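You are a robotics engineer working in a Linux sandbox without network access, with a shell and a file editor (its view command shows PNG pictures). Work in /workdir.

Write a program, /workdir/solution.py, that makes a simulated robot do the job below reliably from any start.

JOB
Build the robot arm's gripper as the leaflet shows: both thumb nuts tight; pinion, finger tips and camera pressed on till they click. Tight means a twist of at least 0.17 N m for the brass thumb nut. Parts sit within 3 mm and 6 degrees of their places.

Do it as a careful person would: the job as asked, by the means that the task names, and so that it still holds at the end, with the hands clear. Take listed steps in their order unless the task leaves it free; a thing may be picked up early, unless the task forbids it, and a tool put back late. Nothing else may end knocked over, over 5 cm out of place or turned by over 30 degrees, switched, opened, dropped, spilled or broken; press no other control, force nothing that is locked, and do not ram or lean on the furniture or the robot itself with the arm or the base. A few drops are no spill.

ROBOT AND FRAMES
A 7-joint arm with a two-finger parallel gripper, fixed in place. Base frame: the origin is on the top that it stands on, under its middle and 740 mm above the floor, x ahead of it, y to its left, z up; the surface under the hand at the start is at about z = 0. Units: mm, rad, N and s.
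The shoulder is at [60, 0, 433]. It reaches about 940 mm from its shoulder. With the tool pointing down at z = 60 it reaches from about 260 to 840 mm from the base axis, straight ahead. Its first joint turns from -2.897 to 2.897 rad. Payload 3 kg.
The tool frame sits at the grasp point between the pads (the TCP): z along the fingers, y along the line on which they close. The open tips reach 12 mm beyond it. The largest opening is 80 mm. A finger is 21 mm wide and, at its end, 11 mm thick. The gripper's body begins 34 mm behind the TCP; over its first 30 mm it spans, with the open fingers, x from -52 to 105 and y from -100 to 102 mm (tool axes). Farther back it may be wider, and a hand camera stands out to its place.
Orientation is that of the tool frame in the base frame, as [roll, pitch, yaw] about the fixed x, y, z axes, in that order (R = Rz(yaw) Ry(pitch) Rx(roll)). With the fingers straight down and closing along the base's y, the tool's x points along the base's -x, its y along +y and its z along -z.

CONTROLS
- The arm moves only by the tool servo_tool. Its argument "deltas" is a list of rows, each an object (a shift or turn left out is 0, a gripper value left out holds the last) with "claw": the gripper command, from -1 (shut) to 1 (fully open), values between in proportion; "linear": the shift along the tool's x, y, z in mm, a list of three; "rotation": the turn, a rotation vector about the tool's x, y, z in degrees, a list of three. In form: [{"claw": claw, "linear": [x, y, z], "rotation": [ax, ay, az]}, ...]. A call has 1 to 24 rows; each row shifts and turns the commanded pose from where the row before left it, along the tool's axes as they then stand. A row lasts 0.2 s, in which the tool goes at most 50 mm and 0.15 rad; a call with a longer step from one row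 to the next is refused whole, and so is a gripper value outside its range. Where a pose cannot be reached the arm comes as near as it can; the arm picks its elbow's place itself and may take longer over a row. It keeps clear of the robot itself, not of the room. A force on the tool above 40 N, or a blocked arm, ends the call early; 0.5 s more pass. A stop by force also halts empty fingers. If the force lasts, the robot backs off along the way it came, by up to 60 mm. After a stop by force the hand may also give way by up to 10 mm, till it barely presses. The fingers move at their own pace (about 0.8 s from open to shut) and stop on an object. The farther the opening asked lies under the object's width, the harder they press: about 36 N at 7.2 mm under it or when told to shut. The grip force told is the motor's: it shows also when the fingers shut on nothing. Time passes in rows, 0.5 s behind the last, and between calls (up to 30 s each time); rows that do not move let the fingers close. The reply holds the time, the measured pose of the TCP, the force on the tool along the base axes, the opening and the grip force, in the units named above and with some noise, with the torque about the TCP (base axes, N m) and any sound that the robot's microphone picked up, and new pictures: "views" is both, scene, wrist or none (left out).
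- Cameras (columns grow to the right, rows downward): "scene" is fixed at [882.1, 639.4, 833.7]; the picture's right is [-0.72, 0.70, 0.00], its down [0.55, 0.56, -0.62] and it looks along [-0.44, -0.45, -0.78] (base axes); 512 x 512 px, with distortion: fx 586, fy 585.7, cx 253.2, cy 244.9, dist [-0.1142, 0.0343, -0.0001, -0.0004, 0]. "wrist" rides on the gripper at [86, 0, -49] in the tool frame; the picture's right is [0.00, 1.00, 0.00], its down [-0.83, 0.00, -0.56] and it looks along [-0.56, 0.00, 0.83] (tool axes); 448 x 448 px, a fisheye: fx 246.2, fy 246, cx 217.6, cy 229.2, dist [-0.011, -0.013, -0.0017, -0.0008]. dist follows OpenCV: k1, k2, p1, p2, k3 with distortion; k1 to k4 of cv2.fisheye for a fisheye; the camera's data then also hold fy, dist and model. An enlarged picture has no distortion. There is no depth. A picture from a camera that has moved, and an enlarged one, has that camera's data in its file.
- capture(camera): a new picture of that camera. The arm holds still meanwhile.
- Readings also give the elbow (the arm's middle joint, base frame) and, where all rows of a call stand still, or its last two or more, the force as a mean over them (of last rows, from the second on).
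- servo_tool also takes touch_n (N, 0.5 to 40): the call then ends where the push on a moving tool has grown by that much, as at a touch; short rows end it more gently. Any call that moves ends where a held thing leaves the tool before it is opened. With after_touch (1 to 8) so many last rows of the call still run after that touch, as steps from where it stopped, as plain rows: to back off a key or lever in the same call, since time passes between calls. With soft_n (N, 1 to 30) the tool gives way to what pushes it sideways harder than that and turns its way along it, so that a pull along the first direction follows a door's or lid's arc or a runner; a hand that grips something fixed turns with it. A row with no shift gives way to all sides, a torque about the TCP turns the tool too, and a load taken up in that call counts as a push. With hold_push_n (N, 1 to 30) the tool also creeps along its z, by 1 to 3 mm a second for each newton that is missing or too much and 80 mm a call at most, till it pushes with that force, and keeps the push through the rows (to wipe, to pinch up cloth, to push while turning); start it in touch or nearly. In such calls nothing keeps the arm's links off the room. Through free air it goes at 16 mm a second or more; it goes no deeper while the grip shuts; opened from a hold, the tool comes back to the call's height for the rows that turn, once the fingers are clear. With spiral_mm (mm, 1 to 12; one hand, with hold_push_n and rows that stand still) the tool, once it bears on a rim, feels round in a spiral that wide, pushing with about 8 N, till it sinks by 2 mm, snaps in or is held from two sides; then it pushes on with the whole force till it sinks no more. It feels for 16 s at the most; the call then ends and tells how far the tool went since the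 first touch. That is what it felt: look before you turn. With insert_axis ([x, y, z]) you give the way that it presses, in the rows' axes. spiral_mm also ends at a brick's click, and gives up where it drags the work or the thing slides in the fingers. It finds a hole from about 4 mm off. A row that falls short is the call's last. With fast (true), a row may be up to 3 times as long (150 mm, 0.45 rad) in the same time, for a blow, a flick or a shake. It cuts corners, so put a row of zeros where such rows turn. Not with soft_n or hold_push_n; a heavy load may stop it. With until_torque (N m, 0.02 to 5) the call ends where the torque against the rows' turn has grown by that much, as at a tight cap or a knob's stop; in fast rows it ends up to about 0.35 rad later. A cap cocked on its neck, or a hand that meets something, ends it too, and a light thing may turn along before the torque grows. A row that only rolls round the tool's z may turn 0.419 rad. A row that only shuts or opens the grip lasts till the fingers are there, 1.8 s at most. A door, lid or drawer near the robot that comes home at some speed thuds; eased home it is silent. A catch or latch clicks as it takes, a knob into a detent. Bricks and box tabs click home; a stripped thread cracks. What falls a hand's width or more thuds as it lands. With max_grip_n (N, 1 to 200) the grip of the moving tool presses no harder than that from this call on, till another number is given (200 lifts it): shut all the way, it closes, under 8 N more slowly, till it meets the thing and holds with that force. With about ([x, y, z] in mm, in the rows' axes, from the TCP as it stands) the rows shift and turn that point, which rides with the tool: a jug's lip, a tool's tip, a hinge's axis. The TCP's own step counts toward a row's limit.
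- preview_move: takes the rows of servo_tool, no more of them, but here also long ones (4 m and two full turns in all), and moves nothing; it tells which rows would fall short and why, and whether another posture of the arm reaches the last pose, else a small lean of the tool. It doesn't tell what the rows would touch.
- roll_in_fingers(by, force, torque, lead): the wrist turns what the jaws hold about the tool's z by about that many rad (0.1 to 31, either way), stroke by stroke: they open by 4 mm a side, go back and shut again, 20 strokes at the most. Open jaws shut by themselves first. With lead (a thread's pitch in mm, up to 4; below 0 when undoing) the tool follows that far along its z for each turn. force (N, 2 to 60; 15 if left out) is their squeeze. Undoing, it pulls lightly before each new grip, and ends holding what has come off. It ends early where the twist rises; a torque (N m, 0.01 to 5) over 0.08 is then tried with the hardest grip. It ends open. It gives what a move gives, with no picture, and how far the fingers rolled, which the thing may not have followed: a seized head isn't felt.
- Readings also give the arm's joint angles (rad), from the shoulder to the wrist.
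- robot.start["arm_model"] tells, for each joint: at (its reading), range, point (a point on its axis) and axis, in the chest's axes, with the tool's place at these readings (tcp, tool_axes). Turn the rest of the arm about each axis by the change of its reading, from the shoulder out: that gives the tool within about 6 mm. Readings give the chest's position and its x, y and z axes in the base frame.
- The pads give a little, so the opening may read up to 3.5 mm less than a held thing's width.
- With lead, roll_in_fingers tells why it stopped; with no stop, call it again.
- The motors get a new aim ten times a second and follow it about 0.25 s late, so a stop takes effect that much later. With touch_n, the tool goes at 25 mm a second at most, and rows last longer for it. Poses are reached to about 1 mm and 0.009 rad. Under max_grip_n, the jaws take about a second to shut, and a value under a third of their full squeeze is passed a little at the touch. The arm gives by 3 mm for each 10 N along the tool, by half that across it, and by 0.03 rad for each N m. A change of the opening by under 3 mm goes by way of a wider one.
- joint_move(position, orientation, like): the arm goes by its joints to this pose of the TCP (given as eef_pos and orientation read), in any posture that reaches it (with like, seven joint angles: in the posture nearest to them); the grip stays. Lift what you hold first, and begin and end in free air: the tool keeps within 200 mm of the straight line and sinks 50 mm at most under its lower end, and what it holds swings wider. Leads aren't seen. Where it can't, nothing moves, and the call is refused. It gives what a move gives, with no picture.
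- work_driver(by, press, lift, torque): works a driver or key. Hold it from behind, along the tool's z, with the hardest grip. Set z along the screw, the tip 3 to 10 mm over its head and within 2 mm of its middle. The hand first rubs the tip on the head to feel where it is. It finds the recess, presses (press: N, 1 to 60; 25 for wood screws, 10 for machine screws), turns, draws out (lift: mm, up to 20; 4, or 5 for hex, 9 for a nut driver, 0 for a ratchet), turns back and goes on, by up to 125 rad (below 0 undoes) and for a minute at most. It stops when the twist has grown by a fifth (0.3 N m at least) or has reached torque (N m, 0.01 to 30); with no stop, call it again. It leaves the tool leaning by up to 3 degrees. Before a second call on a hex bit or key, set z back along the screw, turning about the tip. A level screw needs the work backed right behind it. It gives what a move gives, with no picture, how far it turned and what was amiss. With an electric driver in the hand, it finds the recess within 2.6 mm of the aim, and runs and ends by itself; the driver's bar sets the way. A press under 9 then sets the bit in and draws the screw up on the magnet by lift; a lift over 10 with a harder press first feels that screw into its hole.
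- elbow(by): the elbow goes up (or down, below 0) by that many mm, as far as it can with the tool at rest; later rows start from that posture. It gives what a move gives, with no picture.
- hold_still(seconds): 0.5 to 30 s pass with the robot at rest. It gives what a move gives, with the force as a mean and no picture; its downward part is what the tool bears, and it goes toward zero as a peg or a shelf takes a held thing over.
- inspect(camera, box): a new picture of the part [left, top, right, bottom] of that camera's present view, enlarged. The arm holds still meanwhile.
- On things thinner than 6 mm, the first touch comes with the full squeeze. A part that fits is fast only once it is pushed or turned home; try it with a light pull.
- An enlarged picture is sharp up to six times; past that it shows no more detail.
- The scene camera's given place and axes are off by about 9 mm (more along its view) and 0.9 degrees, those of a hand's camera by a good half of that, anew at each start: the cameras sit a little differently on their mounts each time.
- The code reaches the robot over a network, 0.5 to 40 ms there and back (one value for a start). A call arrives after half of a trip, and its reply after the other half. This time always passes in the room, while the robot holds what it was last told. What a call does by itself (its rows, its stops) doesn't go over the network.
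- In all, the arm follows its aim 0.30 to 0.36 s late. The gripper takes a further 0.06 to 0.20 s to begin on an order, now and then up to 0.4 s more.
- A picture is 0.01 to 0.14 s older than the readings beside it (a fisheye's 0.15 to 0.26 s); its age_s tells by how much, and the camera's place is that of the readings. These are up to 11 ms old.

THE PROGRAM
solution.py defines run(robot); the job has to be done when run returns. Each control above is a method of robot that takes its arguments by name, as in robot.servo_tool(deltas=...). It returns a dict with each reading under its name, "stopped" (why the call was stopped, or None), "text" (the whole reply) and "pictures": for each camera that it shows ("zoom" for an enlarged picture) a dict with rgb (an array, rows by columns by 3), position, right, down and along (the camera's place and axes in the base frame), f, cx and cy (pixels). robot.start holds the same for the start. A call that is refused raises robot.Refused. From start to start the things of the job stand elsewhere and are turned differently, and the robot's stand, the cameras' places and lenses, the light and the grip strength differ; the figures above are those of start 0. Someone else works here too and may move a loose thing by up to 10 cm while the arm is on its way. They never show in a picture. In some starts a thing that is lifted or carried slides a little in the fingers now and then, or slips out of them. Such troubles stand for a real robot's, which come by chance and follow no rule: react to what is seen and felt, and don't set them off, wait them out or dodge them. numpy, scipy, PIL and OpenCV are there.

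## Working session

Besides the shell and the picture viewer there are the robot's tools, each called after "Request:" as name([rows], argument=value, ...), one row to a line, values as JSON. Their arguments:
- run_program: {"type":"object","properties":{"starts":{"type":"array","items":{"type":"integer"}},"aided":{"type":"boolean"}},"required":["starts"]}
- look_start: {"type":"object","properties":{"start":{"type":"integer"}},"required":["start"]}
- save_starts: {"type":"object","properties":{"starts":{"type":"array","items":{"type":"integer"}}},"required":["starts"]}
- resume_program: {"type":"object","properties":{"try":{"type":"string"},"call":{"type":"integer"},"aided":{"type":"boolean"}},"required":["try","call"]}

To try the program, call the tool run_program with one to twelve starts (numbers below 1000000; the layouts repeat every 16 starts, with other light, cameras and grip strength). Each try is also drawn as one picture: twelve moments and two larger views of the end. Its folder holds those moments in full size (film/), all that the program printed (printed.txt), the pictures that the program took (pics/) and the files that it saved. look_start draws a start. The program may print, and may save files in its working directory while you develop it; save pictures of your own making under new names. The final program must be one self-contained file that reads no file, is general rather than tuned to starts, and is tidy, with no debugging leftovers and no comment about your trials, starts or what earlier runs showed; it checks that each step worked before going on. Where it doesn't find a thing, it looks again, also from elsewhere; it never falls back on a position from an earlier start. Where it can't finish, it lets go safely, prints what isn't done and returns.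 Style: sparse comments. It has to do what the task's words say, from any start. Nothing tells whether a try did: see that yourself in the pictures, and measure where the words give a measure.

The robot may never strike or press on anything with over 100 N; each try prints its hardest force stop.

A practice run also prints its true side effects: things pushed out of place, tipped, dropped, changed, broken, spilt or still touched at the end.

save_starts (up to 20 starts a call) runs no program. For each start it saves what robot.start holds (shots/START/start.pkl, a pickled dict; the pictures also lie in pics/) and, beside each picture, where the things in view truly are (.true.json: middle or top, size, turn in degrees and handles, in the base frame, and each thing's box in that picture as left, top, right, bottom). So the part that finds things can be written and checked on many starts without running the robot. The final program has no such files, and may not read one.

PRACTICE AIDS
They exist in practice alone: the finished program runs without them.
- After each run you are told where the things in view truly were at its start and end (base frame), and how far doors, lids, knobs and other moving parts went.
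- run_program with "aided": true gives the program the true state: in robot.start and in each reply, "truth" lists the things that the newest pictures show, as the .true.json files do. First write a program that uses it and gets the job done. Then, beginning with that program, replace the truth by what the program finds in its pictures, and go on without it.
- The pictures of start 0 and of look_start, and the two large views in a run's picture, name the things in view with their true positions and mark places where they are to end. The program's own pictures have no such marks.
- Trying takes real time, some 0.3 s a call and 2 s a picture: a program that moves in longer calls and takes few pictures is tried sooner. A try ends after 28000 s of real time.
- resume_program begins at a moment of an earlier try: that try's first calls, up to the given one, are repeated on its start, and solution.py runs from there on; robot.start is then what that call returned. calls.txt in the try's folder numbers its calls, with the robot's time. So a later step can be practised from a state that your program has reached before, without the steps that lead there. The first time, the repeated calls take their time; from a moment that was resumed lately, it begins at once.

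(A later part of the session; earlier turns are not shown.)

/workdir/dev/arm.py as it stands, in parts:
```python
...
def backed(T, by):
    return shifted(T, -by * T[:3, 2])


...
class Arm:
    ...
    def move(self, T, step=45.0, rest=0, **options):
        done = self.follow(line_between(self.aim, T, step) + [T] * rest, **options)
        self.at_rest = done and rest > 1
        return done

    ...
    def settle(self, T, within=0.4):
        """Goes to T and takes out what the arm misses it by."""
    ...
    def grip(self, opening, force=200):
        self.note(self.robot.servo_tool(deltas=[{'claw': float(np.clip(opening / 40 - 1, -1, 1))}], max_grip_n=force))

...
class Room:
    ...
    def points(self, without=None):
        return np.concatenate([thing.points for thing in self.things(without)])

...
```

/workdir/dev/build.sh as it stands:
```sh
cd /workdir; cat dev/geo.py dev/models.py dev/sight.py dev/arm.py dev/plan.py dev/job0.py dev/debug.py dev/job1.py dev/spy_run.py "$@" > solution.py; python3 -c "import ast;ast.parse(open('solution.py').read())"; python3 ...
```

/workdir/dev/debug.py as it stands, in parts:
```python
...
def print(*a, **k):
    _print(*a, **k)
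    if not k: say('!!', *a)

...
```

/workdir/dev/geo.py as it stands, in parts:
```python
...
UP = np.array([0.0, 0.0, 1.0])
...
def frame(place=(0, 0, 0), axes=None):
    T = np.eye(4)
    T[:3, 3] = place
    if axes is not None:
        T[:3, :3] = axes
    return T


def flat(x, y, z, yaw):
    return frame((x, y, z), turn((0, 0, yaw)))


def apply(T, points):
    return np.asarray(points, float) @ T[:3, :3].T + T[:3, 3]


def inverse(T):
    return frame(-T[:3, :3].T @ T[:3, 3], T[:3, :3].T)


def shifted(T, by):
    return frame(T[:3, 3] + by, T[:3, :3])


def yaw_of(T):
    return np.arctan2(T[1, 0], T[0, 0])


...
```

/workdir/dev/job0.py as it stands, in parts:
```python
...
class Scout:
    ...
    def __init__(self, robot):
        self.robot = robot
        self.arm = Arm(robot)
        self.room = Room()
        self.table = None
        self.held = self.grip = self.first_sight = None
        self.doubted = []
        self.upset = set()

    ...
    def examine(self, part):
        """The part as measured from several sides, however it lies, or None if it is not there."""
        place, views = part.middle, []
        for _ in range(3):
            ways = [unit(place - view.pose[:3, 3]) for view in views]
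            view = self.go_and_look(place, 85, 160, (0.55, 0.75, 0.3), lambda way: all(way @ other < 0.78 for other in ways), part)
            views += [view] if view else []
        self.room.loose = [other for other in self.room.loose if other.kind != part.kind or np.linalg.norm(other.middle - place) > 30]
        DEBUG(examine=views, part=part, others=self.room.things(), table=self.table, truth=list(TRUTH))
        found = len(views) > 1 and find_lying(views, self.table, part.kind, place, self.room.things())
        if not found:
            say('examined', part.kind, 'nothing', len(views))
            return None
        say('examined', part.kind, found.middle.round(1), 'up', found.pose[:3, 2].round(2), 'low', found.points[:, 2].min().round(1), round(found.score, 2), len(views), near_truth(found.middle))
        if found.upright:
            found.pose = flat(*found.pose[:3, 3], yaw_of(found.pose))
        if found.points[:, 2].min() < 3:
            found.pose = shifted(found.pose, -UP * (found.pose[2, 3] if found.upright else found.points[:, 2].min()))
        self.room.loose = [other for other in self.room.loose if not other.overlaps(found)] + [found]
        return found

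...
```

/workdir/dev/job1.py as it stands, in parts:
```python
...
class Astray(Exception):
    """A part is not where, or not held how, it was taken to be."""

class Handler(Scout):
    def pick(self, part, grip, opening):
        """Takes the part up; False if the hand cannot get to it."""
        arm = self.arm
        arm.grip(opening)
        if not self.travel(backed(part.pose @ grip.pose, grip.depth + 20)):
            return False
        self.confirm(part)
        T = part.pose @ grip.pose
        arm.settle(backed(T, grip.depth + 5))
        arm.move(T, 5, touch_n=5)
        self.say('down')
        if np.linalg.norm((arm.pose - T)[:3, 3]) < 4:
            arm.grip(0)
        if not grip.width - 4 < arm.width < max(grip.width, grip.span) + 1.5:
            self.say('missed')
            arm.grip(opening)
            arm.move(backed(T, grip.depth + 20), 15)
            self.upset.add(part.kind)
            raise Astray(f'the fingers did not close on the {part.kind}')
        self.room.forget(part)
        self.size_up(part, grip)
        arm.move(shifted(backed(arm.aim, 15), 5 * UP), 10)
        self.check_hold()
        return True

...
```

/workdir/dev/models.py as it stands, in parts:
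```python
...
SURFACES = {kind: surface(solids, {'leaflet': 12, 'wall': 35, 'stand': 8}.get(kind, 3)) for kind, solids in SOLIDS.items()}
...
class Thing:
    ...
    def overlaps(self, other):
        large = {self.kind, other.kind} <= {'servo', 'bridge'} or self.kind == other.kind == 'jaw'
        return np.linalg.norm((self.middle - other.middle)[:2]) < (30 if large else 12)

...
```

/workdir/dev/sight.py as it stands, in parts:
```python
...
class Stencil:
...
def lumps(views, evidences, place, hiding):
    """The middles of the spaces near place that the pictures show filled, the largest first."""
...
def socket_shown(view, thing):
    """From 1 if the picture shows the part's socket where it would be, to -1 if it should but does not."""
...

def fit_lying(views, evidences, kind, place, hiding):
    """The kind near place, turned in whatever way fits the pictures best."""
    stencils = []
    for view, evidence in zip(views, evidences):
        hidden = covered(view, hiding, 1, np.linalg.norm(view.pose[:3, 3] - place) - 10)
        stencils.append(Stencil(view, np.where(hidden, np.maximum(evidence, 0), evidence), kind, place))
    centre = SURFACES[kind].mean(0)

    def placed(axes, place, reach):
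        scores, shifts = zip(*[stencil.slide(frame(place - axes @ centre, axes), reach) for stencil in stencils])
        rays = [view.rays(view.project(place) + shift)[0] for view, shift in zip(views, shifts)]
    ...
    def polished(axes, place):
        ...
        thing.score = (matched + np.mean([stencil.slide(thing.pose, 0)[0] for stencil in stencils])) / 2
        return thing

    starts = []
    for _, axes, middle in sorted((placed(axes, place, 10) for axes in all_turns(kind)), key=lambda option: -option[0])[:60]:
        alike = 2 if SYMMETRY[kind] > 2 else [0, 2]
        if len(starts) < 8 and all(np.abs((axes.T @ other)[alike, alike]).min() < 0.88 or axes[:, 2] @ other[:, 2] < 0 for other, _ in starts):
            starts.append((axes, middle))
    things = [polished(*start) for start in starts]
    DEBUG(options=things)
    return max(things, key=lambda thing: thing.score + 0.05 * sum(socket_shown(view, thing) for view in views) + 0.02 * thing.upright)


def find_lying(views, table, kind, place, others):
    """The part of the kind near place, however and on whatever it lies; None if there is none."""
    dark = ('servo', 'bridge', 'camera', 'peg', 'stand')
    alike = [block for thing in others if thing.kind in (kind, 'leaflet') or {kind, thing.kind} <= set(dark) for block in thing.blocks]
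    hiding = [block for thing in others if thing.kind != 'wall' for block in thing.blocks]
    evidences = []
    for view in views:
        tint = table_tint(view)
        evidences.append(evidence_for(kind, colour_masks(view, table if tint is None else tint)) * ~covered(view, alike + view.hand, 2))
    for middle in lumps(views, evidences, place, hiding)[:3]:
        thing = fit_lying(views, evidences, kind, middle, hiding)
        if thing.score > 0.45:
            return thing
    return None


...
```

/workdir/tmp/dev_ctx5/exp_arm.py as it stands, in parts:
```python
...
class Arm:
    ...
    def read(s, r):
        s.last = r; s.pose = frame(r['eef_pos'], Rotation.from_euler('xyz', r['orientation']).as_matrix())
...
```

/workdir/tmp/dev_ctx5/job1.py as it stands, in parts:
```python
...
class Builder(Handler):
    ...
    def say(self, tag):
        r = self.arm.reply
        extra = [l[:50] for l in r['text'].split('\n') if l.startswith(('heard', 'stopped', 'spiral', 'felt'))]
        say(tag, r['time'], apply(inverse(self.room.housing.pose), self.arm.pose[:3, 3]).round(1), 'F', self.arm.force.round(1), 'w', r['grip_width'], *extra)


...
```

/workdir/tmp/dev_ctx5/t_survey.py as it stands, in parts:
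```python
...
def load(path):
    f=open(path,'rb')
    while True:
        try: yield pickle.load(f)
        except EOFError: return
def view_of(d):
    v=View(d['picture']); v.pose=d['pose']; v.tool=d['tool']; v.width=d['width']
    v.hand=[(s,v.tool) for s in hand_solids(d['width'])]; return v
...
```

```bash
cd /workdir; python3 - <<'EOF'
def sub(path, a, b):
    s = open(path).read()
    assert s.count(a) == 1, (path, a, s.count(a))
    open(path, 'w').write(s.replace(a, b))
sub('dev/job1.py', '''        """Takes the part up; False if the hand cannot get to it."""
        arm = self.arm
        arm.grip(opening)
''', '''        """Takes the part up; False if the hand cannot get to it."""
        arm = self.arm
        if any(np.allclose(part.pose @ grip.pose, T, atol=(0.1, 0.1, 0.1, 3)) for T in self.failed_grips):
            return False
        arm.grip(opening)
''')
sub('dev/job1.py', '''        arm.settle(backed(T, grip.depth + 5))
        arm.move(T, 5, touch_n=5)
        self.say('down')
''', '''        if arm.move(backed(T, grip.depth + 5), 5, touch_n=6):
            arm.settle(backed(T, grip.depth + 5))
            arm.move(T, 5, touch_n=5)
        self.say('down')
''')
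sub('dev/job1.py', '''            self.upset.add(part.kind)
            raise Astray(f'the fingers did not close''', '''            self.upset.add(part.kind)
            self.failed_grips.append(T)
            raise Astray(f'the fingers did not close''')
sub('dev/job1.py', '''class Handler(Scout):
''', '''class Handler(Scout):
    def __init__(self, robot):
        super().__init__(robot)
        self.first_sight = None
        self.failed_grips = []

''')
sub('dev/job0.py', "self.held = self.grip = self.first_sight = None", "self.held = self.grip = None")
s = open('dev/job0.py').read()
a = s.index("        if found.upright:"); b = s.index("        self.room.loose = [other for other in self.room.loose if not other.overlaps(found)]")
s = s[:a] + "        bring_to_rest(found, self.room.points())\n" + s[b:]
open('dev/job0.py', 'w').write(s)
sub('dev/sight.py', '''def fit_lying(views, evidences, kind, place, hiding):
    """The kind near place, turned in whatever way fits the pictures best."""
''', '''def fit_lying(views, evidences, kind, place, hiding):
    """The kind near place, in the few ways of lying that fit the pictures best."""
''')
sub('dev/sight.py', '''    things = [polished(*start) for start in starts]
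    DEBUG(options=things)
    return max(things, key=lambda thing: thing.score + 0.05 * sum(socket_shown(view, thing) for view in views) + 0.02 * thing.upright)
''', '''    return [polished(*start) for start in starts]
''')
sub('dev/sight.py', '''    for middle in lumps(views, evidences, place, hiding)[:3]:
        thing = fit_lying(views, evidences, kind, middle, hiding)
        if thing.score > 0.45:
            return thing
    return None
''', '''    props = cKDTree(np.concatenate([thing.points for thing in others]))

    def credit(thing):
        gap = min(thing.points[:, 2].min(), props.query(thing.points)[0].min())
        sockets = sum(socket_shown(view, thing) for view in views)
        return thing.score + 0.05 * sockets + 0.02 * thing.upright - 0.025 * np.clip(abs(gap - 0.8) - 1, 0, 4)

    for middle in lumps(views, evidences, place, hiding)[:3]:
        options = fit_lying(views, evidences, kind, middle, hiding)
        DEBUG(options=options)
        thing = max(options, key=credit)
        if thing.score > 0.45:
            return at_rest(thing, props.query(thing.points)[0].min() < 3)
    return None


def at_rest(thing, propped):
    """The thing levelled and set on the table, where it is near enough to that."""
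    pose = thing.pose
    if pose[2, 2] > np.cos(0.12 if propped else 0.35):
        pose = flat(*thing.middle, yaw_of(pose)) @ frame(-apply(inverse(pose), thing.middle))
    low = pose[2, 3] if pose[2, 2] == 1 else apply(pose, SURFACES[thing.kind])[:, 2].min()
    return Thing(thing.kind, shifted(pose, -low * UP) if low < (2.5 if propped else 8) else pose, thing.score)
''')
sub('dev/job0.py', "        bring_to_rest(found, self.room.points())\n", "")
EOF
cat > dev/t_exam2.py <<'EOF'
import sys
sys.argv, args = sys.argv[:1], sys.argv[1:]
exec(open('dev/t_survey.py').read().split("if __name__")[0])
DEBUG = lambda **k: None
recs = [d for path in args[0].split(',') for d in load(path) if 'examine' in d]
sel = [int(a) for a in args[1].split(',')] if len(args) > 1 else range(len(recs))
for i in sel:
    d = recs[i]; views = [view_of(v) for v in d['examine']]; part = Thing(*d['part']); t0 = time.time()
    f = find_lying(views, d['table'], part.kind, part.middle, [Thing(*t) for t in d['others']])
    t = sorted(d['truth'], key=lambda t: np.linalg.norm(np.array(t['centre']) - (f or part).middle))[:1]
    print(i, part.kind, f and (f.middle, f.pose[:3, 2], round(f.score, 2)), [(u['centre'], u['tilt']) for u in t], round(time.time() - t0, 1))
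EOF
python3 dev/t_exam2.py runs/037_start0/log.pkl; sh dev/build.sh
```

```text
0 tip (array([272.9, 255.1,   8.6]), array([-0.4,  0.9, -0.1]), np.float64(0.88)) [([273.0, 255.0, 8.0], 90)] 17.1
1 tip (array([275.3, 250.2,  11.6]), array([0., 0., 1.]), np.float64(0.87)) [([275.0, 250.0, 12.0], 0)] 16.6
2 camera (array([438.2, 314.1,  13.9]), array([0., 0., 1.]), np.float64(0.79)) [([438.0, 314.0, 14.0], 0)] 13.2
3 pinion (array([517.1,  48.2,   5.3]), array([ 0.,  0., -1.]), np.float64(0.9)) [([517.0, 48.0, 6.0], 180)] 12.7
4 pinion (array([517. ,  48.3,   5.6]), array([-0., -0., -1.]), np.float64(0.88)) [([517.0, 48.0, 6.0], 180)] 16.1
5 pinion (array([599.7,  49.7,   5.2]), array([ 0.,  0., -1.]), np.float64(0.89)) [([600.0, 50.0, 6.0], 180)] 15.2
6 pinion (array([650.7,  74.3,  17.9]), array([-1. ,  0.2,  0. ]), np.float64(0.9)) [([651.0, 74.0, 18.0], 90)] 14.8
7 pinion (array([675.1,  99.6,   6.1]), array([0., 0., 1.]), np.float64(0.87)) [([675.0, 100.0, 6.0], 0)] 15.3
8 nut (array([674.4, 138.9,   7. ]), array([0., 0., 1.]), np.float64(0.9)) [([674.0, 139.0, 7.0], 0)] 10.6
9 nut (array([696.9,  -2.1,  12.1]), array([-0.,  1.,  0.]), np.float64(0.85)) [([697.0, -2.0, 13.0], 90)] 10.5
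10 nut (array([677.1,   0.5,   7. ]), array([0., 0., 1.]), np.float64(0.88)) [([677.0, 0.0, 7.0], 0)] 9.6
11 servo (array([626.9, 323.3,  10.6]), array([-0.8,  0.6,  0. ]), np.float64(0.59)) [([627.0, 323.0, 10.0], 90)] 23.9
12 servo (array([626.1, 324.1,  23.1]), array([0., 0., 1.]), np.float64(0.64)) [([626.0, 324.0, 23.0], 0)] 23.6
13 jaw (array([378. ,  76.2,   9.1]), array([-0.2,  1. ,  0. ]), np.float64(0.88)) [([378.0, 76.0, 9.0], 90)] 29.2
14 jaw (array([596.8,  69.6,  28.4]), array([0., 0., 1.]), np.float64(0.85)) [([597.0, 69.0, 29.0], 0)] 29.6
15 bridge (array([203.9, 274.7,  19.3]), array([ 1. , -0.1, -0. ]), np.float64(0.58)) [([204.0, 274.0, 19.0], 90)] 13.5
16 bridge (array([174.5, 324.2,   8. ]), array([0., 0., 1.]), np.float64(0.87)) [([175.0, 324.0, 8.0], 0)] 14.0
```

Request:
run_program(starts=[33,35,36,38], aided=true)

```text
start 33: the program ran to its end; ended at 892 s after 488 calls; force stops 0; side effects: none; picture: runs/038_start33/film.png
truly, at the start (base frame, mm): black gripper servo middle [629.0, 198.0, 23.0], turned -66.0 degrees; blue toothed jaw middle [624.0, 276.0, 29.0], turned -165.0 degrees; blue toothed jaw middle [525.0, 61.0, 29.0], turned 50.0 degrees; grey bridge plate middle [372.0, 101.0, 8.0], turned 71.0 degrees; orange pinion middle [322.0, 245.0, 6.0], turned -60.0 degrees; red finger tip middle [235.0, 109.0, 12.0], turned 112.0 degrees; red finger tip middle [340.0, 344.0, 12.0], turned -149.0 degrees; brass thumb nut middle [544.0, 228.0, 8.0], turned 107.0 degrees; brass thumb nut middle [399.0, 275.0, 7.0], turned -107.0 degrees; green camera middle [250.0, 218.0, 14.0], turned 18.0 degrees
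truly, at the end (base frame, mm): blue toothed jaw middle [448.0, 178.0, 63.0], turned -180.0 degrees; blue toothed jaw middle [452.0, 201.0, 63.0], turned 1.0 degrees; grey bridge plate middle [450.0, 191.0, 67.0], turned 0.0 degrees; red finger tip middle [235.0, 109.0, 12.0], turned 112.0 degrees; red finger tip middle [488.0, 190.0, 90.0], turned -180.0 degrees; brass thumb nut middle [450.0, 144.0, 71.0], turned 80.0 degrees; brass thumb nut middle [450.0, 236.0, 71.0], turned -39.0 degrees; green camera middle [250.0, 218.0, 14.0], turned 18.0 degrees; leaflet middle [434.0, -116.0, 133.0], turned 177.0 degrees
Finger tip 2: the hand cannot get at the tip.
Finger tip 2: the hand cannot get at the tip.
Stopped: no loose tip was found.
Not fitted: finger tip 2, camera.

start 35: the program ran to its end; ended at 969 s after 551 calls; force stops 0; side effects: none; picture: runs/038_start35/film.png
truly, at the start (base frame, mm): black gripper servo middle [493.0, -200.0, 23.0], turned -26.0 degrees; blue toothed jaw middle [673.0, -553.0, 29.0], turned 127.0 degrees; blue toothed jaw middle [476.0, -452.0, 29.0], turned 86.0 degrees; grey bridge plate middle [237.0, -139.0, 8.0], turned 120.0 degrees; orange pinion middle [645.0, -401.0, 6.0], turned -179.0 degrees; red finger tip middle [497.0, -366.0, 12.0], turned 46.0 degrees; red finger tip middle [255.0, 31.0, 12.0], turned -39.0 degrees; brass thumb nut middle [395.0, -184.0, 8.0], turned 153.0 degrees; brass thumb nut middle [327.0, -143.0, 7.0], turned 84.0 degrees; green camera middle [435.0, -74.0, 14.0], turned -35.0 degrees
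truly, at the end (base frame, mm): black gripper servo middle [410.0, -282.0, 30.0], turned 135.0 degrees; blue toothed jaw middle [408.0, -297.0, 63.0], turned 135.0 degrees; blue toothed jaw middle [428.0, -283.0, 63.0], turned -45.0 degrees; grey bridge plate middle [417.0, -289.0, 67.0], turned 135.0 degrees; red finger tip middle [445.0, -317.0, 90.0], turned -45.0 degrees; red finger tip middle [391.0, -263.0, 90.0], turned -45.0 degrees; brass thumb nut middle [385.0, -322.0, 71.0], turned -123.0 degrees; brass thumb nut middle [450.0, -257.0, 71.0], turned -143.0 degrees; green camera middle [487.0, -291.0, 48.0], turned 45.0 degrees; leaflet middle [214.0, -469.0, 133.0], turned 132.0 degrees
Finger tip 2: the tip is not where it was seen.
The gripper is built.

start 36: the program ran to its end; ended at 967 s after 550 calls; force stops 0; side effects: none; picture: runs/038_start36/film.png
truly, at the start (base frame, mm): black gripper servo middle [561.0, 79.0, 23.0], turned 151.0 degrees; blue toothed jaw middle [683.0, 189.0, 29.0], turned -125.0 degrees; blue toothed jaw middle [818.0, 237.0, 29.0], turned 128.0 degrees; grey bridge plate middle [374.0, 180.0, 8.0], turned -155.0 degrees; orange pinion middle [651.0, 279.0, 6.0], turned 168.0 degrees; red finger tip middle [535.0, 259.0, 12.0], turned -105.0 degrees; red finger tip middle [382.0, 54.0, 12.0], turned 173.0 degrees; brass thumb nut middle [450.0, 330.0, 7.0], turned 128.0 degrees; brass thumb nut middle [217.0, 261.0, 7.0], turned -107.0 degrees; green camera middle [342.0, 287.0, 14.0], turned 76.0 degrees
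truly, at the end (base frame, mm): black gripper servo middle [490.0, 190.0, 30.0], turned -179.0 degrees; blue toothed jaw middle [502.0, 202.0, 63.0], turned 0.0 degrees; blue toothed jaw middle [498.0, 179.0, 63.0], turned -180.0 degrees; grey bridge plate middle [499.0, 190.0, 67.0], turned -180.0 degrees; red finger tip middle [538.0, 190.0, 90.0], turned -180.0 degrees; red finger tip middle [463.0, 190.0, 90.0], turned 0.0 degrees; brass thumb nut middle [500.0, 236.0, 71.0], turned -31.0 degrees; brass thumb nut middle [500.0, 144.0, 71.0], turned 168.0 degrees; green camera middle [550.0, 238.0, 48.0], turned 90.0 degrees; leaflet middle [585.0, -87.0, 133.0], turned -178.0 degrees
Thumb nut 2: the nut slipped out of the fingers.
Thumb nut 2: the nut slipped out of the fingers.
The gripper is built.

start 38: the program ran to its end; ended at 905 s after 546 calls; force stops 0; side effects: none; picture: runs/038_start38/film.png
truly, at the start (base frame, mm): black gripper servo middle [253.0, -130.0, 23.0], turned -5.0 degrees; blue toothed jaw middle [442.0, -215.0, 29.0], turned 173.0 degrees; blue toothed jaw middle [548.0, -218.0, 29.0], turned 0.0 degrees; grey bridge plate middle [618.0, -75.0, 8.0], turned 34.0 degrees; orange pinion middle [312.0, -194.0, 6.0], turned -170.0 degrees; red finger tip middle [599.0, -165.0, 12.0], turned 135.0 degrees; red finger tip middle [811.0, -153.0, 12.0], turned -56.0 degrees; brass thumb nut middle [682.0, -185.0, 7.0], turned -40.0 degrees; brass thumb nut middle [494.0, -271.0, 7.0], turned -92.0 degrees; green camera middle [648.0, -277.0, 14.0], turned -105.0 degrees; leaflet middle [476.0, 128.0, 133.0], turned -1.0 degrees
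truly, at the end (base frame, mm): black gripper servo middle [510.0, -140.0, 30.0], turned 0.0 degrees; blue toothed jaw middle [497.0, -152.0, 63.0], turned -180.0 degrees; blue toothed jaw middle [502.0, -129.0, 63.0], turned 0.0 degrees; grey bridge plate middle [500.0, -140.0, 67.0], turned 0.0 degrees; red finger tip middle [461.0, -140.0, 90.0], turned 180.0 degrees; red finger tip middle [538.0, -140.0, 90.0], turned 0.0 degrees; brass thumb nut middle [500.0, -94.0, 71.0], turned -31.0 degrees; brass thumb nut middle [500.0, -186.0, 71.0], turned -49.0 degrees; green camera middle [450.0, -188.0, 48.0], turned 180.0 degrees; leaflet middle [476.0, 128.0, 133.0], turned -1.0 degrees
The gripper is built.
```

```bash
cd /workdir; sed -n '/== finger tip 2/,$p' runs/038_start33/say.txt | cut -c1-200; echo; grep -E "tight|SLID|DROP|SPIRAL|missed|!!|examined" runs/038_start3[3568]/say.txt | cut -c10-230
```

```text
== finger tip 2 796.6
located tip [234.6 108.6] 112 0.82 0.77
examined tip nothing 1
located tip [234.6 108.5] 110 0.77 1.0
shift tip ((0, 0, 7), -0.2, 0, 0)
shift tip ((0, 0, 14), -0.2, 0, 0)
!! Finger tip 2: the hand cannot get at the tip.
located tip [234.5 108.5] 107 0.75 1.0
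shift tip ((0, 0, 7), -0.2, 0, 0)
shift tip ((0, 0, 14), -0.2, 0, 0)
!! Finger tip 2: the hand cannot get at the tip.
examined tip nothing 3
!! Stopped: no loose tip was found.
!! Not fitted: finger tip 2, camera.

start33/say.txt:slide [ 0.  -0.   2.6] [0.    0.023 0.   ] 3.4 0.53 0.8 ('true', array([ 0.7, -0. , -0.7]), 0) SLID
start33/say.txt:tight 0.273 28.6 [0.22, 0.21, 0.22, 0.28, 0.32] 508.2 [ 0.2 46.2 78.2] F [ 0.3 -0.2  0.2] w 23.5
start33/say.txt:SPIRAL, left 6.7 582.5 [ -0.1 -46.1  84.7] F [-0.7  0.2  7.1] w 23.3 stopped in row 6: it sank and bears again, or is h
start33/say.txt:tight 0.270 26.9 [0.26, 0.18, 0.24, 0.13, 0.1, 0.2, 0.09, 0.19, 0.27, 0.35] 757.5 [  0.2 -45.8  78.3] F [ 0.8 -0.5 -0.4] w 23.6
start33/say.txt:examined tip nothing 1
start33/say.txt:!! Finger tip 2: the hand cannot get at the tip.
start33/say.txt:!! Finger tip 2: the hand cannot get at the tip.
start33/say.txt:examined tip nothing 3
start33/say.txt:!! Stopped: no loose tip was found.
start33/say.txt:!! Not fitted: finger tip 2, camera.
start35/say.txt:SPIRAL, left 6.0 430.2 [ 0.6 46.1 85.1] F [ 0.7 -0.6  7.4] w 23.2 stopped in row 6: it sank and bears again, or is h
start35/say.txt:tight 0.257 28.9 [0.12, 0.14, 0.21, 0.23, 0.23, 0.31] 584.6 [ 0.3 46.  78.4] F [-0.8  0.2 -0.1] w 23.6
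start35/say.txt:tight 0.257 28.2 [0.14, 0.13, 0.16, 0.28, 0.19, 0.18, 0.14, 0.05, 0.07, 0.04, 0.22, 0.23, 0.24, 0.3] 791.6 [  0.  -46.   78.2] F [-0.5 -0.5  0.7] w 23.8
start35/say.txt:!! Finger tip 2: the tip is not where it was seen.
start35/say.txt:!! The gripper is built.
start36/say.txt:SPIRAL, left 9.0 377.4 [-1.9 45.7 86.9] F [-0.2  0.2  7.2] w 23.1 stopped in row 6: it sank and bears again, or is h
start36/say.txt:slide [ 0.  -0.   2.6] [ 0.    -0.013  0.   ] 2.8 0.92 0.91 ('true', array([ 1.1, -0.3,  2.4]), 1) SLID
start36/say.txt:SPIRAL, left 6.2 392.8 [-2.1 45.6 86.7] F [-0.2 -0.6  7.4] w 23.1 stopped in row 6: it sank and bears again, or is h
start36/say.txt:tight 0.257 32.4 [0.14, 0.17, 0.09, 0.07, 0.03, 0.16, 0.14, 0.21, 0.24, 0.21, 0.32] 548.4 [ 0.3 45.9 80.7] F [ 0.4 -0.3  0.5] w 23.3
start36/say.txt:DROPPED 571.4 [-283.6   69.9   35.6] F [0.6 0.2 0.7] w 8.5
start36/say.txt:!! Thumb nut 2: the nut slipped out of the fingers.
start36/say.txt:examined nut [216.2 260.    7. ] up [0. 0. 1.] low 0.0 0.88 3 [('nut', [217.0, 260.0, 7.0], -112.0, 0)]
start36/say.txt:DROPPED 619.8 [-79.1  21.3 128.3] F [ 0.9 -0.2 -0.1] w 0.0 heard: thud stopped: the held thing left the tool; the command
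start36/say.txt:!! Thumb nut 2: the nut slipped out of the fingers.
start36/say.txt:examined nut [353.9 244.3   7. ] up [0. 0. 1.] low 0.0 0.9 3 [('nut', [353.0, 244.0, 7.0], -25.0, 0)]
start36/say.txt:SPIRAL, left 6.3 680.2 [ -1.6 -46.   85.1] F [ 1.  -0.4  7.3] w 23.2 stopped in row 6: it sank and bears again, or is h
start36/say.txt:tight 0.243 33.4 [0.09, 0.1, 0.12, 0.12, 0.03, 0.12, 0.24, 0.18, 0.19, 0.27, 0.27] 836.9 [  0.7 -46.2  78.5] F [ 0.6 -0.7 -0.8] w 23.2
start36/say.txt:slide [0.  0.  2.4] [ 0.    -0.001  0.   ] 2.4 1.0 1.0 ('true', array([-0.3, -0.3,  2.3]), 1) SLID
start36/say.txt:SPIRAL, left -0.1 959.2 [49.9 48.2 60.7] F [-0.  -0.6  6.5] w 16.7 heard: snap stopped in row 6: it sank and bears again, or is h
start36/say.txt:!! The gripper is built.
start38/say.txt:tight 0.230 22.4 [0.05, 0.12, 0.11, 0.12, 0.15, 0.26, 0.22, 0.21, 0.18, 0.16, 0.11, 0.11, 0.06, 0.09, 0.13, 0.19, 0.29, 0.17, 0.21, 0.14, 0.13, 0.06, 0.07, -0.01] 531.9 [ 0.2 45.4 78.3] F [-0.3 -0.5 -0.3] 
start38/say.txt:tight 0.220 22.6 [0.01, 0.1, 0.12, 0.12, 0.17, 0.13, 0.27, 0.2, 0.19, 0.2, 0.1, 0.12, 0.11, 0.09, -0.01, 0.11, 0.19, 0.22, 0.21, 0.18, 0.09, 0.11, 0.11, 0.09] 739.6 [  0.2 -46.6  78.6] F [ 0.4 -0.4  0. ] w
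start38/say.txt:!! The gripper is built.
```

```bash
cd /workdir; grep -hE "^(==|held|slide|seated)" runs/038_start3[56]/say.txt | cut -c1-170
```

```text
== servo 54.0
held [0.1 0.  0.1] [-0.3  0.1  0. ] 0.98 w 18.7 20.0 ('true', array([ 0.6, -0.7,  0.1]), 0)
slide [-0. -0. -0.] [ 0. -0.  0.] 0.0 0.95 0.97 ('true', array([0.3, 0.1, 0.3]), 0) 
seated [ 0.1 -0. ] 0.004 0.83 [(array([-10. ,  -0.3,  30.4]), 135.0, 0)]
== pinion 131.2
held [-0.2  0.   0.3] [0.7 0.1 0. ] 0.98 w 33.9 35.3 ('true', array([0.6, 0.6, 0.1]), 0)
slide [0. 0. 0.] [0. 0. 0.] 0.0 1.0 0.98 ('true', array([-0.4, -0.7,  1. ]), 0) 
seated [-0.3  0.7] -0.004 1.0 [(array([-0.9,  0.4, 52.4]), 157.0, 0)]
== jaw 1 174.4
held [-0.1  0.   0.1] [ 0.1  0.2 -0. ] 0.98 w 14.7 16.0 ('true', array([ 0.6,  0.6, -0.6]), 0)
slide [ 0. -0.  0.] [ 0. -0.  0.] 0.0 0.97 0.98 ('true', array([ 0.6,  0.6, -0.2]), 0) 
seated [-0.2  0.2] -0.002 0.93 [(array([ 2. , 11.7, 63.4]), -45.0, 0)]
== jaw 2 218.1
held [ 0.1  0.  -1.2] [-0. -0.  0.] 1.0 w 9.0 10.0 ('true', array([ 0.8, -0. , -0.5]), 0)
slide [-0. -0. -0.] [0. 0. 0.] 0.0 0.99 0.83 ('true', array([ 0.4, -0.2, -0.2]), 0) 
seated [0.4 0.5] -0.025 0.75 [(array([ -3. , -11.6,  63.4]), 135.0, 0)]
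== bridge plate 305.9
held [-0.7  0.  -0.6] [-0. -0. -0.] 0.78 w 26.7 28.0 ('true', array([0.4, 0.1, 0. ]), 0)
slide [-0. -0. -0.] [ 0. -0.  0.] 0.0 1.0 0.75 ('true', array([ 0.4, -0.3, -0.5]), 0) 
seated [0.1 0.5] 0.005 0.63 [(array([-0.9,  0.4, 67.4]), 135.0, 0)]
== thumb nut 1 384.4
held [-1.2  0.   0.6] [-0.5  0.  -0. ] 0.86 w 23.6 24.3 ('true', array([0.7, 0.3, 0.1]), 0)
slide [0. 0. 0.] [0. 0. 0.] 0.0 0.86 0.8 ('true', array([ 1.3, -0.5, -0.2]), 0) 
seated [-0.1  0.5] 0.023 0.79 [(array([-0.1, 46.4, 71.4]), -143.0, 0)]
== thumb nut 2 589.4
held [-0.7  0.   0.1] [0.2 0.1 0. ] 0.45 w 23.7 24.3 ('true', array([ 0.5,  0.8, -1. ]), 9)
slide [ 0. -0.  0.] [ 0. -0.  0.] 0.0 0.93 0.89 ('true', array([ 0. , -0.1, -1.1]), 9) 
seated [-0.2  0.4] 0.044 0.8 [(array([ -0.2, -45.5,  71.4]), -123.0, 0)]
== finger tip 1 796.2
held [-0.   0.   0.6] [0.8 0.  0. ] 0.62 w 14.4 15.0 ('true', array([ 0.3,  0.5, -0.4]), 0)
slide [ 0. -0.  0.] [0. 0. 0.] 0.0 1.0 1.0 ('true', array([-0.3, -0.3, -0.2]), 0) 
seated [0.9 0.7] 0.0 0.85 [(array([38.7,  0.4, 90.4]), -45.0, 0)]
== finger tip 2 835.5
held [ 0.2  0.  -0.6] [0.7 0.  0. ] 0.5 w 19.3 20.0 ('true', array([ 1.1,  0.1, -0.4]), 0)
slide [ 0. -0.  0.] [0. 0. 0.] 0.0 1.0 1.0 ('true', array([ 0.4,  0.3, -0.3]), 0) 
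seated [ 0.4 -0.4] 0.001 0.79 [(array([-37.6,   0.5,  90.4]), -45.0, 0)]
== camera 922.2
held [ 0.3  0.  -0.2] [0.5 0.3 0. ] 0.62 w 16.5 18.0 ('true', array([ 0.8, -0.2, -0.1]), 0)
slide [-0. -0. -0.] [0. 0. 0.] 0.0 0.73 0.82 ('true', array([ 0.3,  0.2, -0.5]), 0) 
seated [-0.2  0.4] -0.002 0.84 [(array([50.1, 48.5, 48.4]), 45.0, 0)]
== servo 84.1
held [ 0.5  0.  -0.3] [-0.3 -0.2 -0. ] 0.85 w 18.9 20.0 ('true', array([ 1. , -0.3,  0.1]), 0)
slide [-0.  0. -0.] [ 0. -0.  0.] 0.0 0.85 0.88 ('true', array([ 1.7, -0.2, -0.4]), 0) 
seated [ 0.5 -0.5] 0.005 0.76 [(array([-10.1,  -0.1,  30.4]), -180.0, 0)]
== pinion 130.2
held [-1.   0.  -1.3] [-0.2 -0.2 -0. ] 0.97 w 34.2 35.3 ('true', array([0. , 0.2, 0.1]), 0)
slide [ 0. -0.  0.] [ 0. -0.  0.] 0.0 0.99 0.96 ('true', array([0.2, 0.1, 0.4]), 0) 
seated [0.7 0.6] 0.002 1.0 [(array([-0.1, -0.1, 52.4]), 158.0, 0)]
== jaw 1 170.4
held [ 0.2  0.  -0.1] [-0.8 -0.3 -0. ] 0.86 w 15.3 16.0 ('true', array([ 1. ,  0.1, -0.6]), 0)
slide [ 0. -0.  0.] [0. 0. 0.] 0.0 0.97 0.99 ('true', array([ 1.6,  0.3, -0. ]), 0) 
seated [0.2 0.3] 0.003 0.99 [(array([ 2.9, 11.9, 63.4]), 0.0, 0)]
== jaw 2 214.6
held [0.3 0.  0.1] [ 0.3 -0.3 -0. ] 0.98 w 9.0 10.0 ('true', array([ 0.8, -0.3, -0.5]), 0)
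slide [ 0. -0.  0.] [0. 0. 0.] 0.0 0.99 1.0 ('true', array([ 0.2,  0.6, -0.4]), 0) 
seated [ 0.7 -0.2] -0.005 0.73 [(array([ -2.1, -12.1,  63.4]), 180.0, 0)]
== bridge plate 290.4
held [-0.   0.   0.1] [-0.6  0.1 -0. ] 0.82 w 26.8 28.0 ('true', array([ 0.2, -0.1, -0. ]), 0)
slide [-0. -0. -0.] [0. 0. 0.] 0.0 1.0 0.69 ('true', array([ 1.1, -0. , -0.3]), 0) 
seated [-0.4 -0.4] 0.002 0.56 [(array([-1.1, -0.1, 67.4]), -180.0, 0)]
== thumb nut 1 329.3
held [ 0.6  0.  -0.6] [-0.2 -0.1 -0. ] 0.91 w 23.1 24.2 ('true', array([1.2, 0.2, 0. ]), 0)
slide [-0.  0.  0.] [0. 0. 0.] 0.0 0.92 0.88 ('true', array([ 1.9, -0.2,  0.3]), 0) 
slide [ 0.  -0.   2.6] [ 0.    -0.013  0.   ] 2.8 0.92 0.91 ('true', array([ 1.1, -0.3,  2.4]), 1) SLID
seated [-0.7 -0.1] -0.022 0.84 [(array([-0.1, 45.9, 71.4]), -31.0, 0)]
== thumb nut 2 552.7
held [-0.5  0.  -0. ] [-0.7 -0.2 -0. ] 0.91 w 23.4 24.1 ('true', array([0.9, 0.3, 0.1]), 0)
held [0.2 0.  0.4] [-0.5 -0.1 -0. ] 0.85 w 23.3 24.2 ('true', array([ 0.4, -0.2,  0. ]), 0)
held [0.7 0.  0.3] [-1.4 -0.1 -0. ] 0.85 w 23.2 24.2 ('true', array([ 0.8, -0.2,  0. ]), 0)
slide [-0. -0. -0.] [ 0. -0.  0.] 0.0 0.86 0.83 ('true', array([ 1.8, -0.1, -0.6]), 0) 
seated [-1.1  0.2] -0.006 0.92 [(array([ -0.1, -46.1,  71.4]), 168.0, 0)]
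== finger tip 1 841.4
held [0.4 0.  0. ] [ 0.3 -0.   0. ] 0.51 w 19.6 20.0 ('true', array([ 0.5,  0.5, -0.4]), 0)
slide [-0.  0. -0.] [ 0. -0.  0.] 0.0 0.98 0.97 ('true', array([ 0.3, -0.2, -0.1]), 0) 
seated [0.2 0.3] 0.002 0.8 [(array([37.9, -0.1, 90.4]), -180.0, 0)]
== finger tip 2 880.1
held [-0.1  0.  -0.7] [ 0.7 -0.1  0. ] 0.57 w 14.5 15.0 ('true', array([ 1.2,  0.2, -0.4]), 0)
slide [0.  0.  2.4] [ 0.    -0.001  0.   ] 2.4 1.0 1.0 ('true', array([-0.3, -0.3,  2.3]), 1) SLID
seated [0.3 0.7] -0.0 0.85 [(array([-37.1,  -0.1,  90.4]), 0.0, 0)]
== camera 921.0
held [-0.7  0.  -0.5] [-0.6 -0.2  0. ] 0.72 w 16.7 18.0 ('true', array([ 1.1, -0.5, -0.1]), 0)
slide [-0.  0. -0.] [0. 0. 0.] 0.0 0.8 0.78 ('true', array([ 1.3, -0.2,  0.1]), 0) 
seated [-0.1  0.1] -0.001 0.85 [(array([49.9, 47.9, 48.4]), 90.0, 0)]
```

```bash
cd /workdir; awk -F'|' '{split($2,a," "); if (a[2]>795 || $0 ~ /inspect|capture/) print}' runs/038_start33/spy.txt | tail -42 | sed -E "s/\{'position.*\} rows=0//; s/contact_force.*grip_width/w/; s/\| joints allow[^|]*//; s/grasp_force[^|]*\|//" | cut -c1-230; python3 - <<'EOF'
import re,glob,numpy as np,collections
D=collections.defaultdict(list)
for f in glob.glob('/workdir/runs/038*/say.txt'):
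    kind=None
    for l in open(f):
        if l.startswith('=='): kind=l.split()[1]
        if l.startswith('held'):
            v=[np.array(x.replace(',',' ').split(),float) for x in re.findall(r'\[([^\]]*)\]',l)]
            D[kind].append([v[1][0],*v[2]]); D[f[-15:-8]].append([v[1][0],*v[2]])
for k,v in D.items(): print(k,len(v),np.mean(v,0).round(2),np.std(v,0).round(2))
EOF
head -qn1 runs/038*/say.txt
```

```text
447 hold_still {'seconds': 0.5} rows=0 | time: 833.9 | eef_pos: [704.6, 174.8, 238.9] | orientation: [3.138, 0.002, 2.85] | w: 29.4 |  joint angles: [0.286, 0.588, -0.024, 1.742, 0.023, 0.808, 0.541]
448 capture {'camera': 'wrist'} rows=0 | taken
449 joint_move  | time: 836.8 | eef_pos: [535.8, 190.6, 239.2] | orientation: [3.14, -0.002, 3.035] | w: 29.4 |  joint angles: [0.346, 0.213, 0.035, 2.356, -0.009, 0.574, 0.492]
450 hold_still {'seconds': 0.5} rows=0 | time: 837.8 | eef_pos: [536.0, 190.5, 239.1] | orientation: [3.14, -0.004, 3.035] | w: 29.4 |  joint angles: [0.344, 0.215, 0.035, 2.354, -0.009, 0.576, 0.492]
451 capture {'camera': 'wrist'} rows=0 | taken
452 joint_move  | time: 840.5 | eef_pos: [319.2, 180.7, 239.3] | orientation: [3.14, 0.0, -2.564] | w: 29.4 |  joint angles: [0.599, -0.283, 0.014, 2.988, 0.012, 0.436, 0.023]
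453 hold_still {'seconds': 0.5} rows=0 | time: 841.5 | eef_pos: [319.3, 180.7, 239.2] | orientation: [3.14, 0.0, -2.564] | w: 29.4 |  joint angles: [0.599, -0.283, 0.014, 2.988, 0.012, 0.435, 0.023]
454 capture {'camera': 'wrist'} rows=0 | taken
455 joint_move  | time: 845.7 | eef_pos: [688.3, 294.9, 238.9] | orientation: [-3.138, 0.0, -2.712] | w: 29.4 |  joint angles: [0.438, 0.665, 0.002, 1.609, -0.005, 0.867, 0.014]
456 hold_still {'seconds': 0.5} rows=0 | time: 846.7 | eef_pos: [688.3, 295.0, 239.1] | orientation: [-3.138, 0.002, -2.712] | w: 29.4 |  joint angles: [0.44, 0.663, 0.002, 1.609, -0.005, 0.867, 0.014]
457 capture {'camera': 'wrist'} rows=0 | taken
458 joint_move  | time: 849.6 | eef_pos: [522.1, 236.3, 239.1] | orientation: [-3.14, -0.002, -2.69] | w: 29.4 |  joint angles: [0.45, 0.229, 0.023, 2.332, -0.012, 0.583, 0.03]
459 hold_still {'seconds': 0.5} rows=0 | time: 850.6 | eef_pos: [522.5, 236.2, 239.2] | orientation: [-3.14, -0.003, -2.69] | w: 29.4 |  joint angles: [0.45, 0.23, 0.023, 2.33, -0.012, 0.585, 0.03]
460 capture {'camera': 'wrist'} rows=0 | taken
461 joint_move  | time: 853.1 | eef_pos: [672.8, 84.4, 238.3] | orientation: [-3.14, -0.005, -3.019] | w: 29.4 |  joint angles: [0.148, 0.464, -0.01, 1.953, 0.005, 0.73, 0.012]
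462 hold_still {'seconds': 0.5} rows=0 | time: 854.1 | eef_pos: [672.2, 85.8, 239.5] | orientation: [3.14, 0.002, -3.018] | w: 29.4 |  joint angles: [0.147, 0.459, -0.009, 1.96, 0.009, 0.723, 0.009]
463 capture {'camera': 'wrist'} rows=0 | taken
464 joint_move  | time: 856.6 | eef_pos: [522.8, 235.3, 239.1] | orientation: [-3.141, 0.0, -2.702] | w: 29.4 |  joint angles: [0.466, 0.229, 0.003, 2.334, -0.003, 0.579, 0.033]
465 hold_still {'seconds': 0.5} rows=0 | time: 857.6 | eef_pos: [522.9, 235.0, 239.0] | orientation: [3.14, -0.002, -2.704] | w: 29.4 |  joint angles: [0.464, 0.229, 0.005, 2.334, 0.0, 0.581, 0.031]
466 capture {'camera': 'wrist'} rows=0 | taken
467 joint_move  | time: 860.0 | eef_pos: [336.9, 319.5, 239.2] | orientation: [-3.14, 0.004, -2.333] | w: 29.4 |  joint angles: [0.646, 0.005, 0.209, 2.658, -0.007, 0.476, 0.054]
468 hold_still {'seconds': 0.5} rows=0 | time: 861.0 | eef_pos: [337.0, 319.3, 239.0] | orientation: [-3.141, 0.002, -2.335] | w: 29.4 |  joint angles: [0.646, 0.005, 0.209, 2.658, -0.003, 0.476, 0.052]
469 capture {'camera': 'wrist'} rows=0 | taken
470 joint_move  | time: 863.6 | eef_pos: [437.8, 455.7, 239.5] | orientation: [3.142, -0.005, -2.318] | w: 29.4 |  joint angles: [0.857, 0.398, 0.023, 2.061, -0.012, 0.688, 0.063]
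471 hold_still {'seconds': 0.5} rows=0 | time: 864.6 | eef_pos: [437.7, 455.8, 239.5] | orientation: [3.142, -0.002, -2.318] | w: 29.4 |  joint angles: [0.857, 0.396, 0.021, 2.063, -0.014, 0.684, 0.065]
472 capture {'camera': 'wrist'} rows=0 | taken
473 joint_move  | time: 866.9 | eef_pos: [522.6, 235.4, 239.5] | orientation: [3.14, 0.0, -2.691] | w: 29.4 |  joint angles: [0.489, 0.227, -0.017, 2.334, 0.01, 0.579, 0.012]
474 hold_still {'seconds': 0.5} rows=0 | time: 867.9 | eef_pos: [522.5, 236.0, 239.3] | orientation: [-3.141, 0.0, -2.69] | w: 29.4 |  joint angles: [0.49, 0.229, -0.017, 2.334, 0.007, 0.581, 0.014]
475 capture {'camera': 'wrist'} rows=0 | taken
476 joint_move  | time: 870.2 | eef_pos: [534.7, 33.4, 239.4] | orientation: [3.14, 0.0, -3.088] | w: 29.4 |  joint angles: [0.101, 0.129, -0.03, 2.482, 0.012, 0.531, 0.005]
477 hold_still {'seconds': 0.5} rows=0 | time: 871.2 | eef_pos: [534.7, 33.6, 239.4] | orientation: [3.14, 0.0, -3.094] | w: 29.4 |  joint angles: [0.103, 0.129, -0.031, 2.482, 0.01, 0.531, 0.016]
478 capture {'camera': 'wrist'} rows=0 | taken
479 joint_move  | time: 875.1 | eef_pos: [489.6, 197.5, 161.6] | orientation: [-3.14, 0.003, -2.73] | w: 29.4 |  joint angles: [0.414, 0.333, 0.014, 2.477, -0.021, 0.33, 0.035]
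480 hold_still {'seconds': 0.5} rows=0 | time: 876.2 | eef_pos: [489.6, 197.5, 161.5] | orientation: [-3.14, 0.002, -2.73] | w: 29.4 |  joint angles: [0.414, 0.333, 0.014, 2.477, -0.021, 0.33, 0.035]
481 inspect {'camera': 'wrist', 'box': [130, 37, 361, 268]} rows=0 | 1.27 times; it has an f, cx and cy of its own
482 joint_move  | time: 880.0 | eef_pos: [508.5, 225.4, 161.3] | orientation: [-3.14, 0.002, 2.208] | w: 29.4 |  joint angles: [0.492, 0.386, -0.023, 2.377, 0.021, 0.38, 1.386]
483 hold_still {'seconds': 0.5} rows=0 | time: 881.1 | eef_pos: [508.5, 225.4, 161.2] | orientation: [-3.14, 0.0, 2.208] | w: 29.4 |  joint angles: [0.492, 0.386, -0.023, 2.375, 0.021, 0.38, 1.386]
484 inspect {'camera': 'wrist', 'box': [35, 92, 244, 301]} rows=0 | 1.47 times; it has an f, cx and cy of its own
485 joint_move  | time: 887.1 | eef_pos: [466.4, 215.4, 161.2] | orientation: [3.14, 0.002, -0.415] | w: 29.4 |  joint angles: [0.457, 0.312, 0.024, 2.517, -0.021, 0.316, -2.224]
486 hold_still {'seconds': 0.5} rows=0 | time: 888.1 | eef_pos: [466.4, 215.4, 161.2] | orientation: [3.14, 0.002, -0.415] | w: 29.4 |  joint angles: [0.459, 0.312, 0.024, 2.517, -0.021, 0.316, -2.224]
487 inspect {'camera': 'wrist', 'box': [165, 105, 374, 314]} rows=0 | 1.66 times; it has an f, cx and cy of its own
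488 joint_move  | time: 892.2 | eef_pos: [466.1, 215.4, 220.1] | orientation: [3.14, 0.002, -0.415] | w: 29.4 |  joint angles: [0.442, 0.143, 0.044, 2.534, -0.012, 0.464, -2.231]
servo 4 [-0.28  0.78 -0.3   0.1 ] [0.04 0.29 0.24 0.  ]
start38 10 [-0.    0.35  0.1  -0.19] [0.33 0.42 0.28 0.28]
pinion 4 [0.12 0.22 0.35 0.1 ] [0.35 0.29 0.15 0.  ]
jaw 8 [-0.04  0.46  0.01 -0.57] [0.35 0.47 0.36 0.07]
bridge 4 [-0.3   0.18  0.1   0.  ] [0.21 0.18 0.14 0.  ]
thumb 10 [-0.42  0.61  0.15 -0.08] [0.4  0.32 0.33 0.31]
finger 7 [ 0.61  0.73  0.29 -0.39] [0.17 0.32 0.29 0.03]
camera 3 [ 0.1   0.8  -0.13 -0.1 ] [0.5  0.24 0.33 0.  ]
start33 8 [ 0.01  0.38  0.1  -0.16] [0.38 0.35 0.35 0.27]
start36 12 [-0.33  0.76 -0.01 -0.14] [0.55 0.38 0.29 0.25]
start35 10 [ 0.22  0.64  0.21 -0.27] [0.42 0.22 0.43 0.35]
calibration [450.072 189.95   -0.643   0.001  -9.934   1.532  -0.94    0.004   0.     -0.007] 0.9210740439381611
calibration [ 417.296 -289.909   -0.43    -0.784   -1.609   -2.921    7.233    0.005   -0.011   -0.005] 0.9113037064355523
calibration [500.106 190.118  -0.439  -0.      2.945  -1.905  -4.561   0.001   0.001   0.001] 0.9293078055964654
calibration [ 500.136 -139.993   -0.595   -3.14     6.1      2.028    5.715   -0.007    0.004    0.006] 0.9160276073619632
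```

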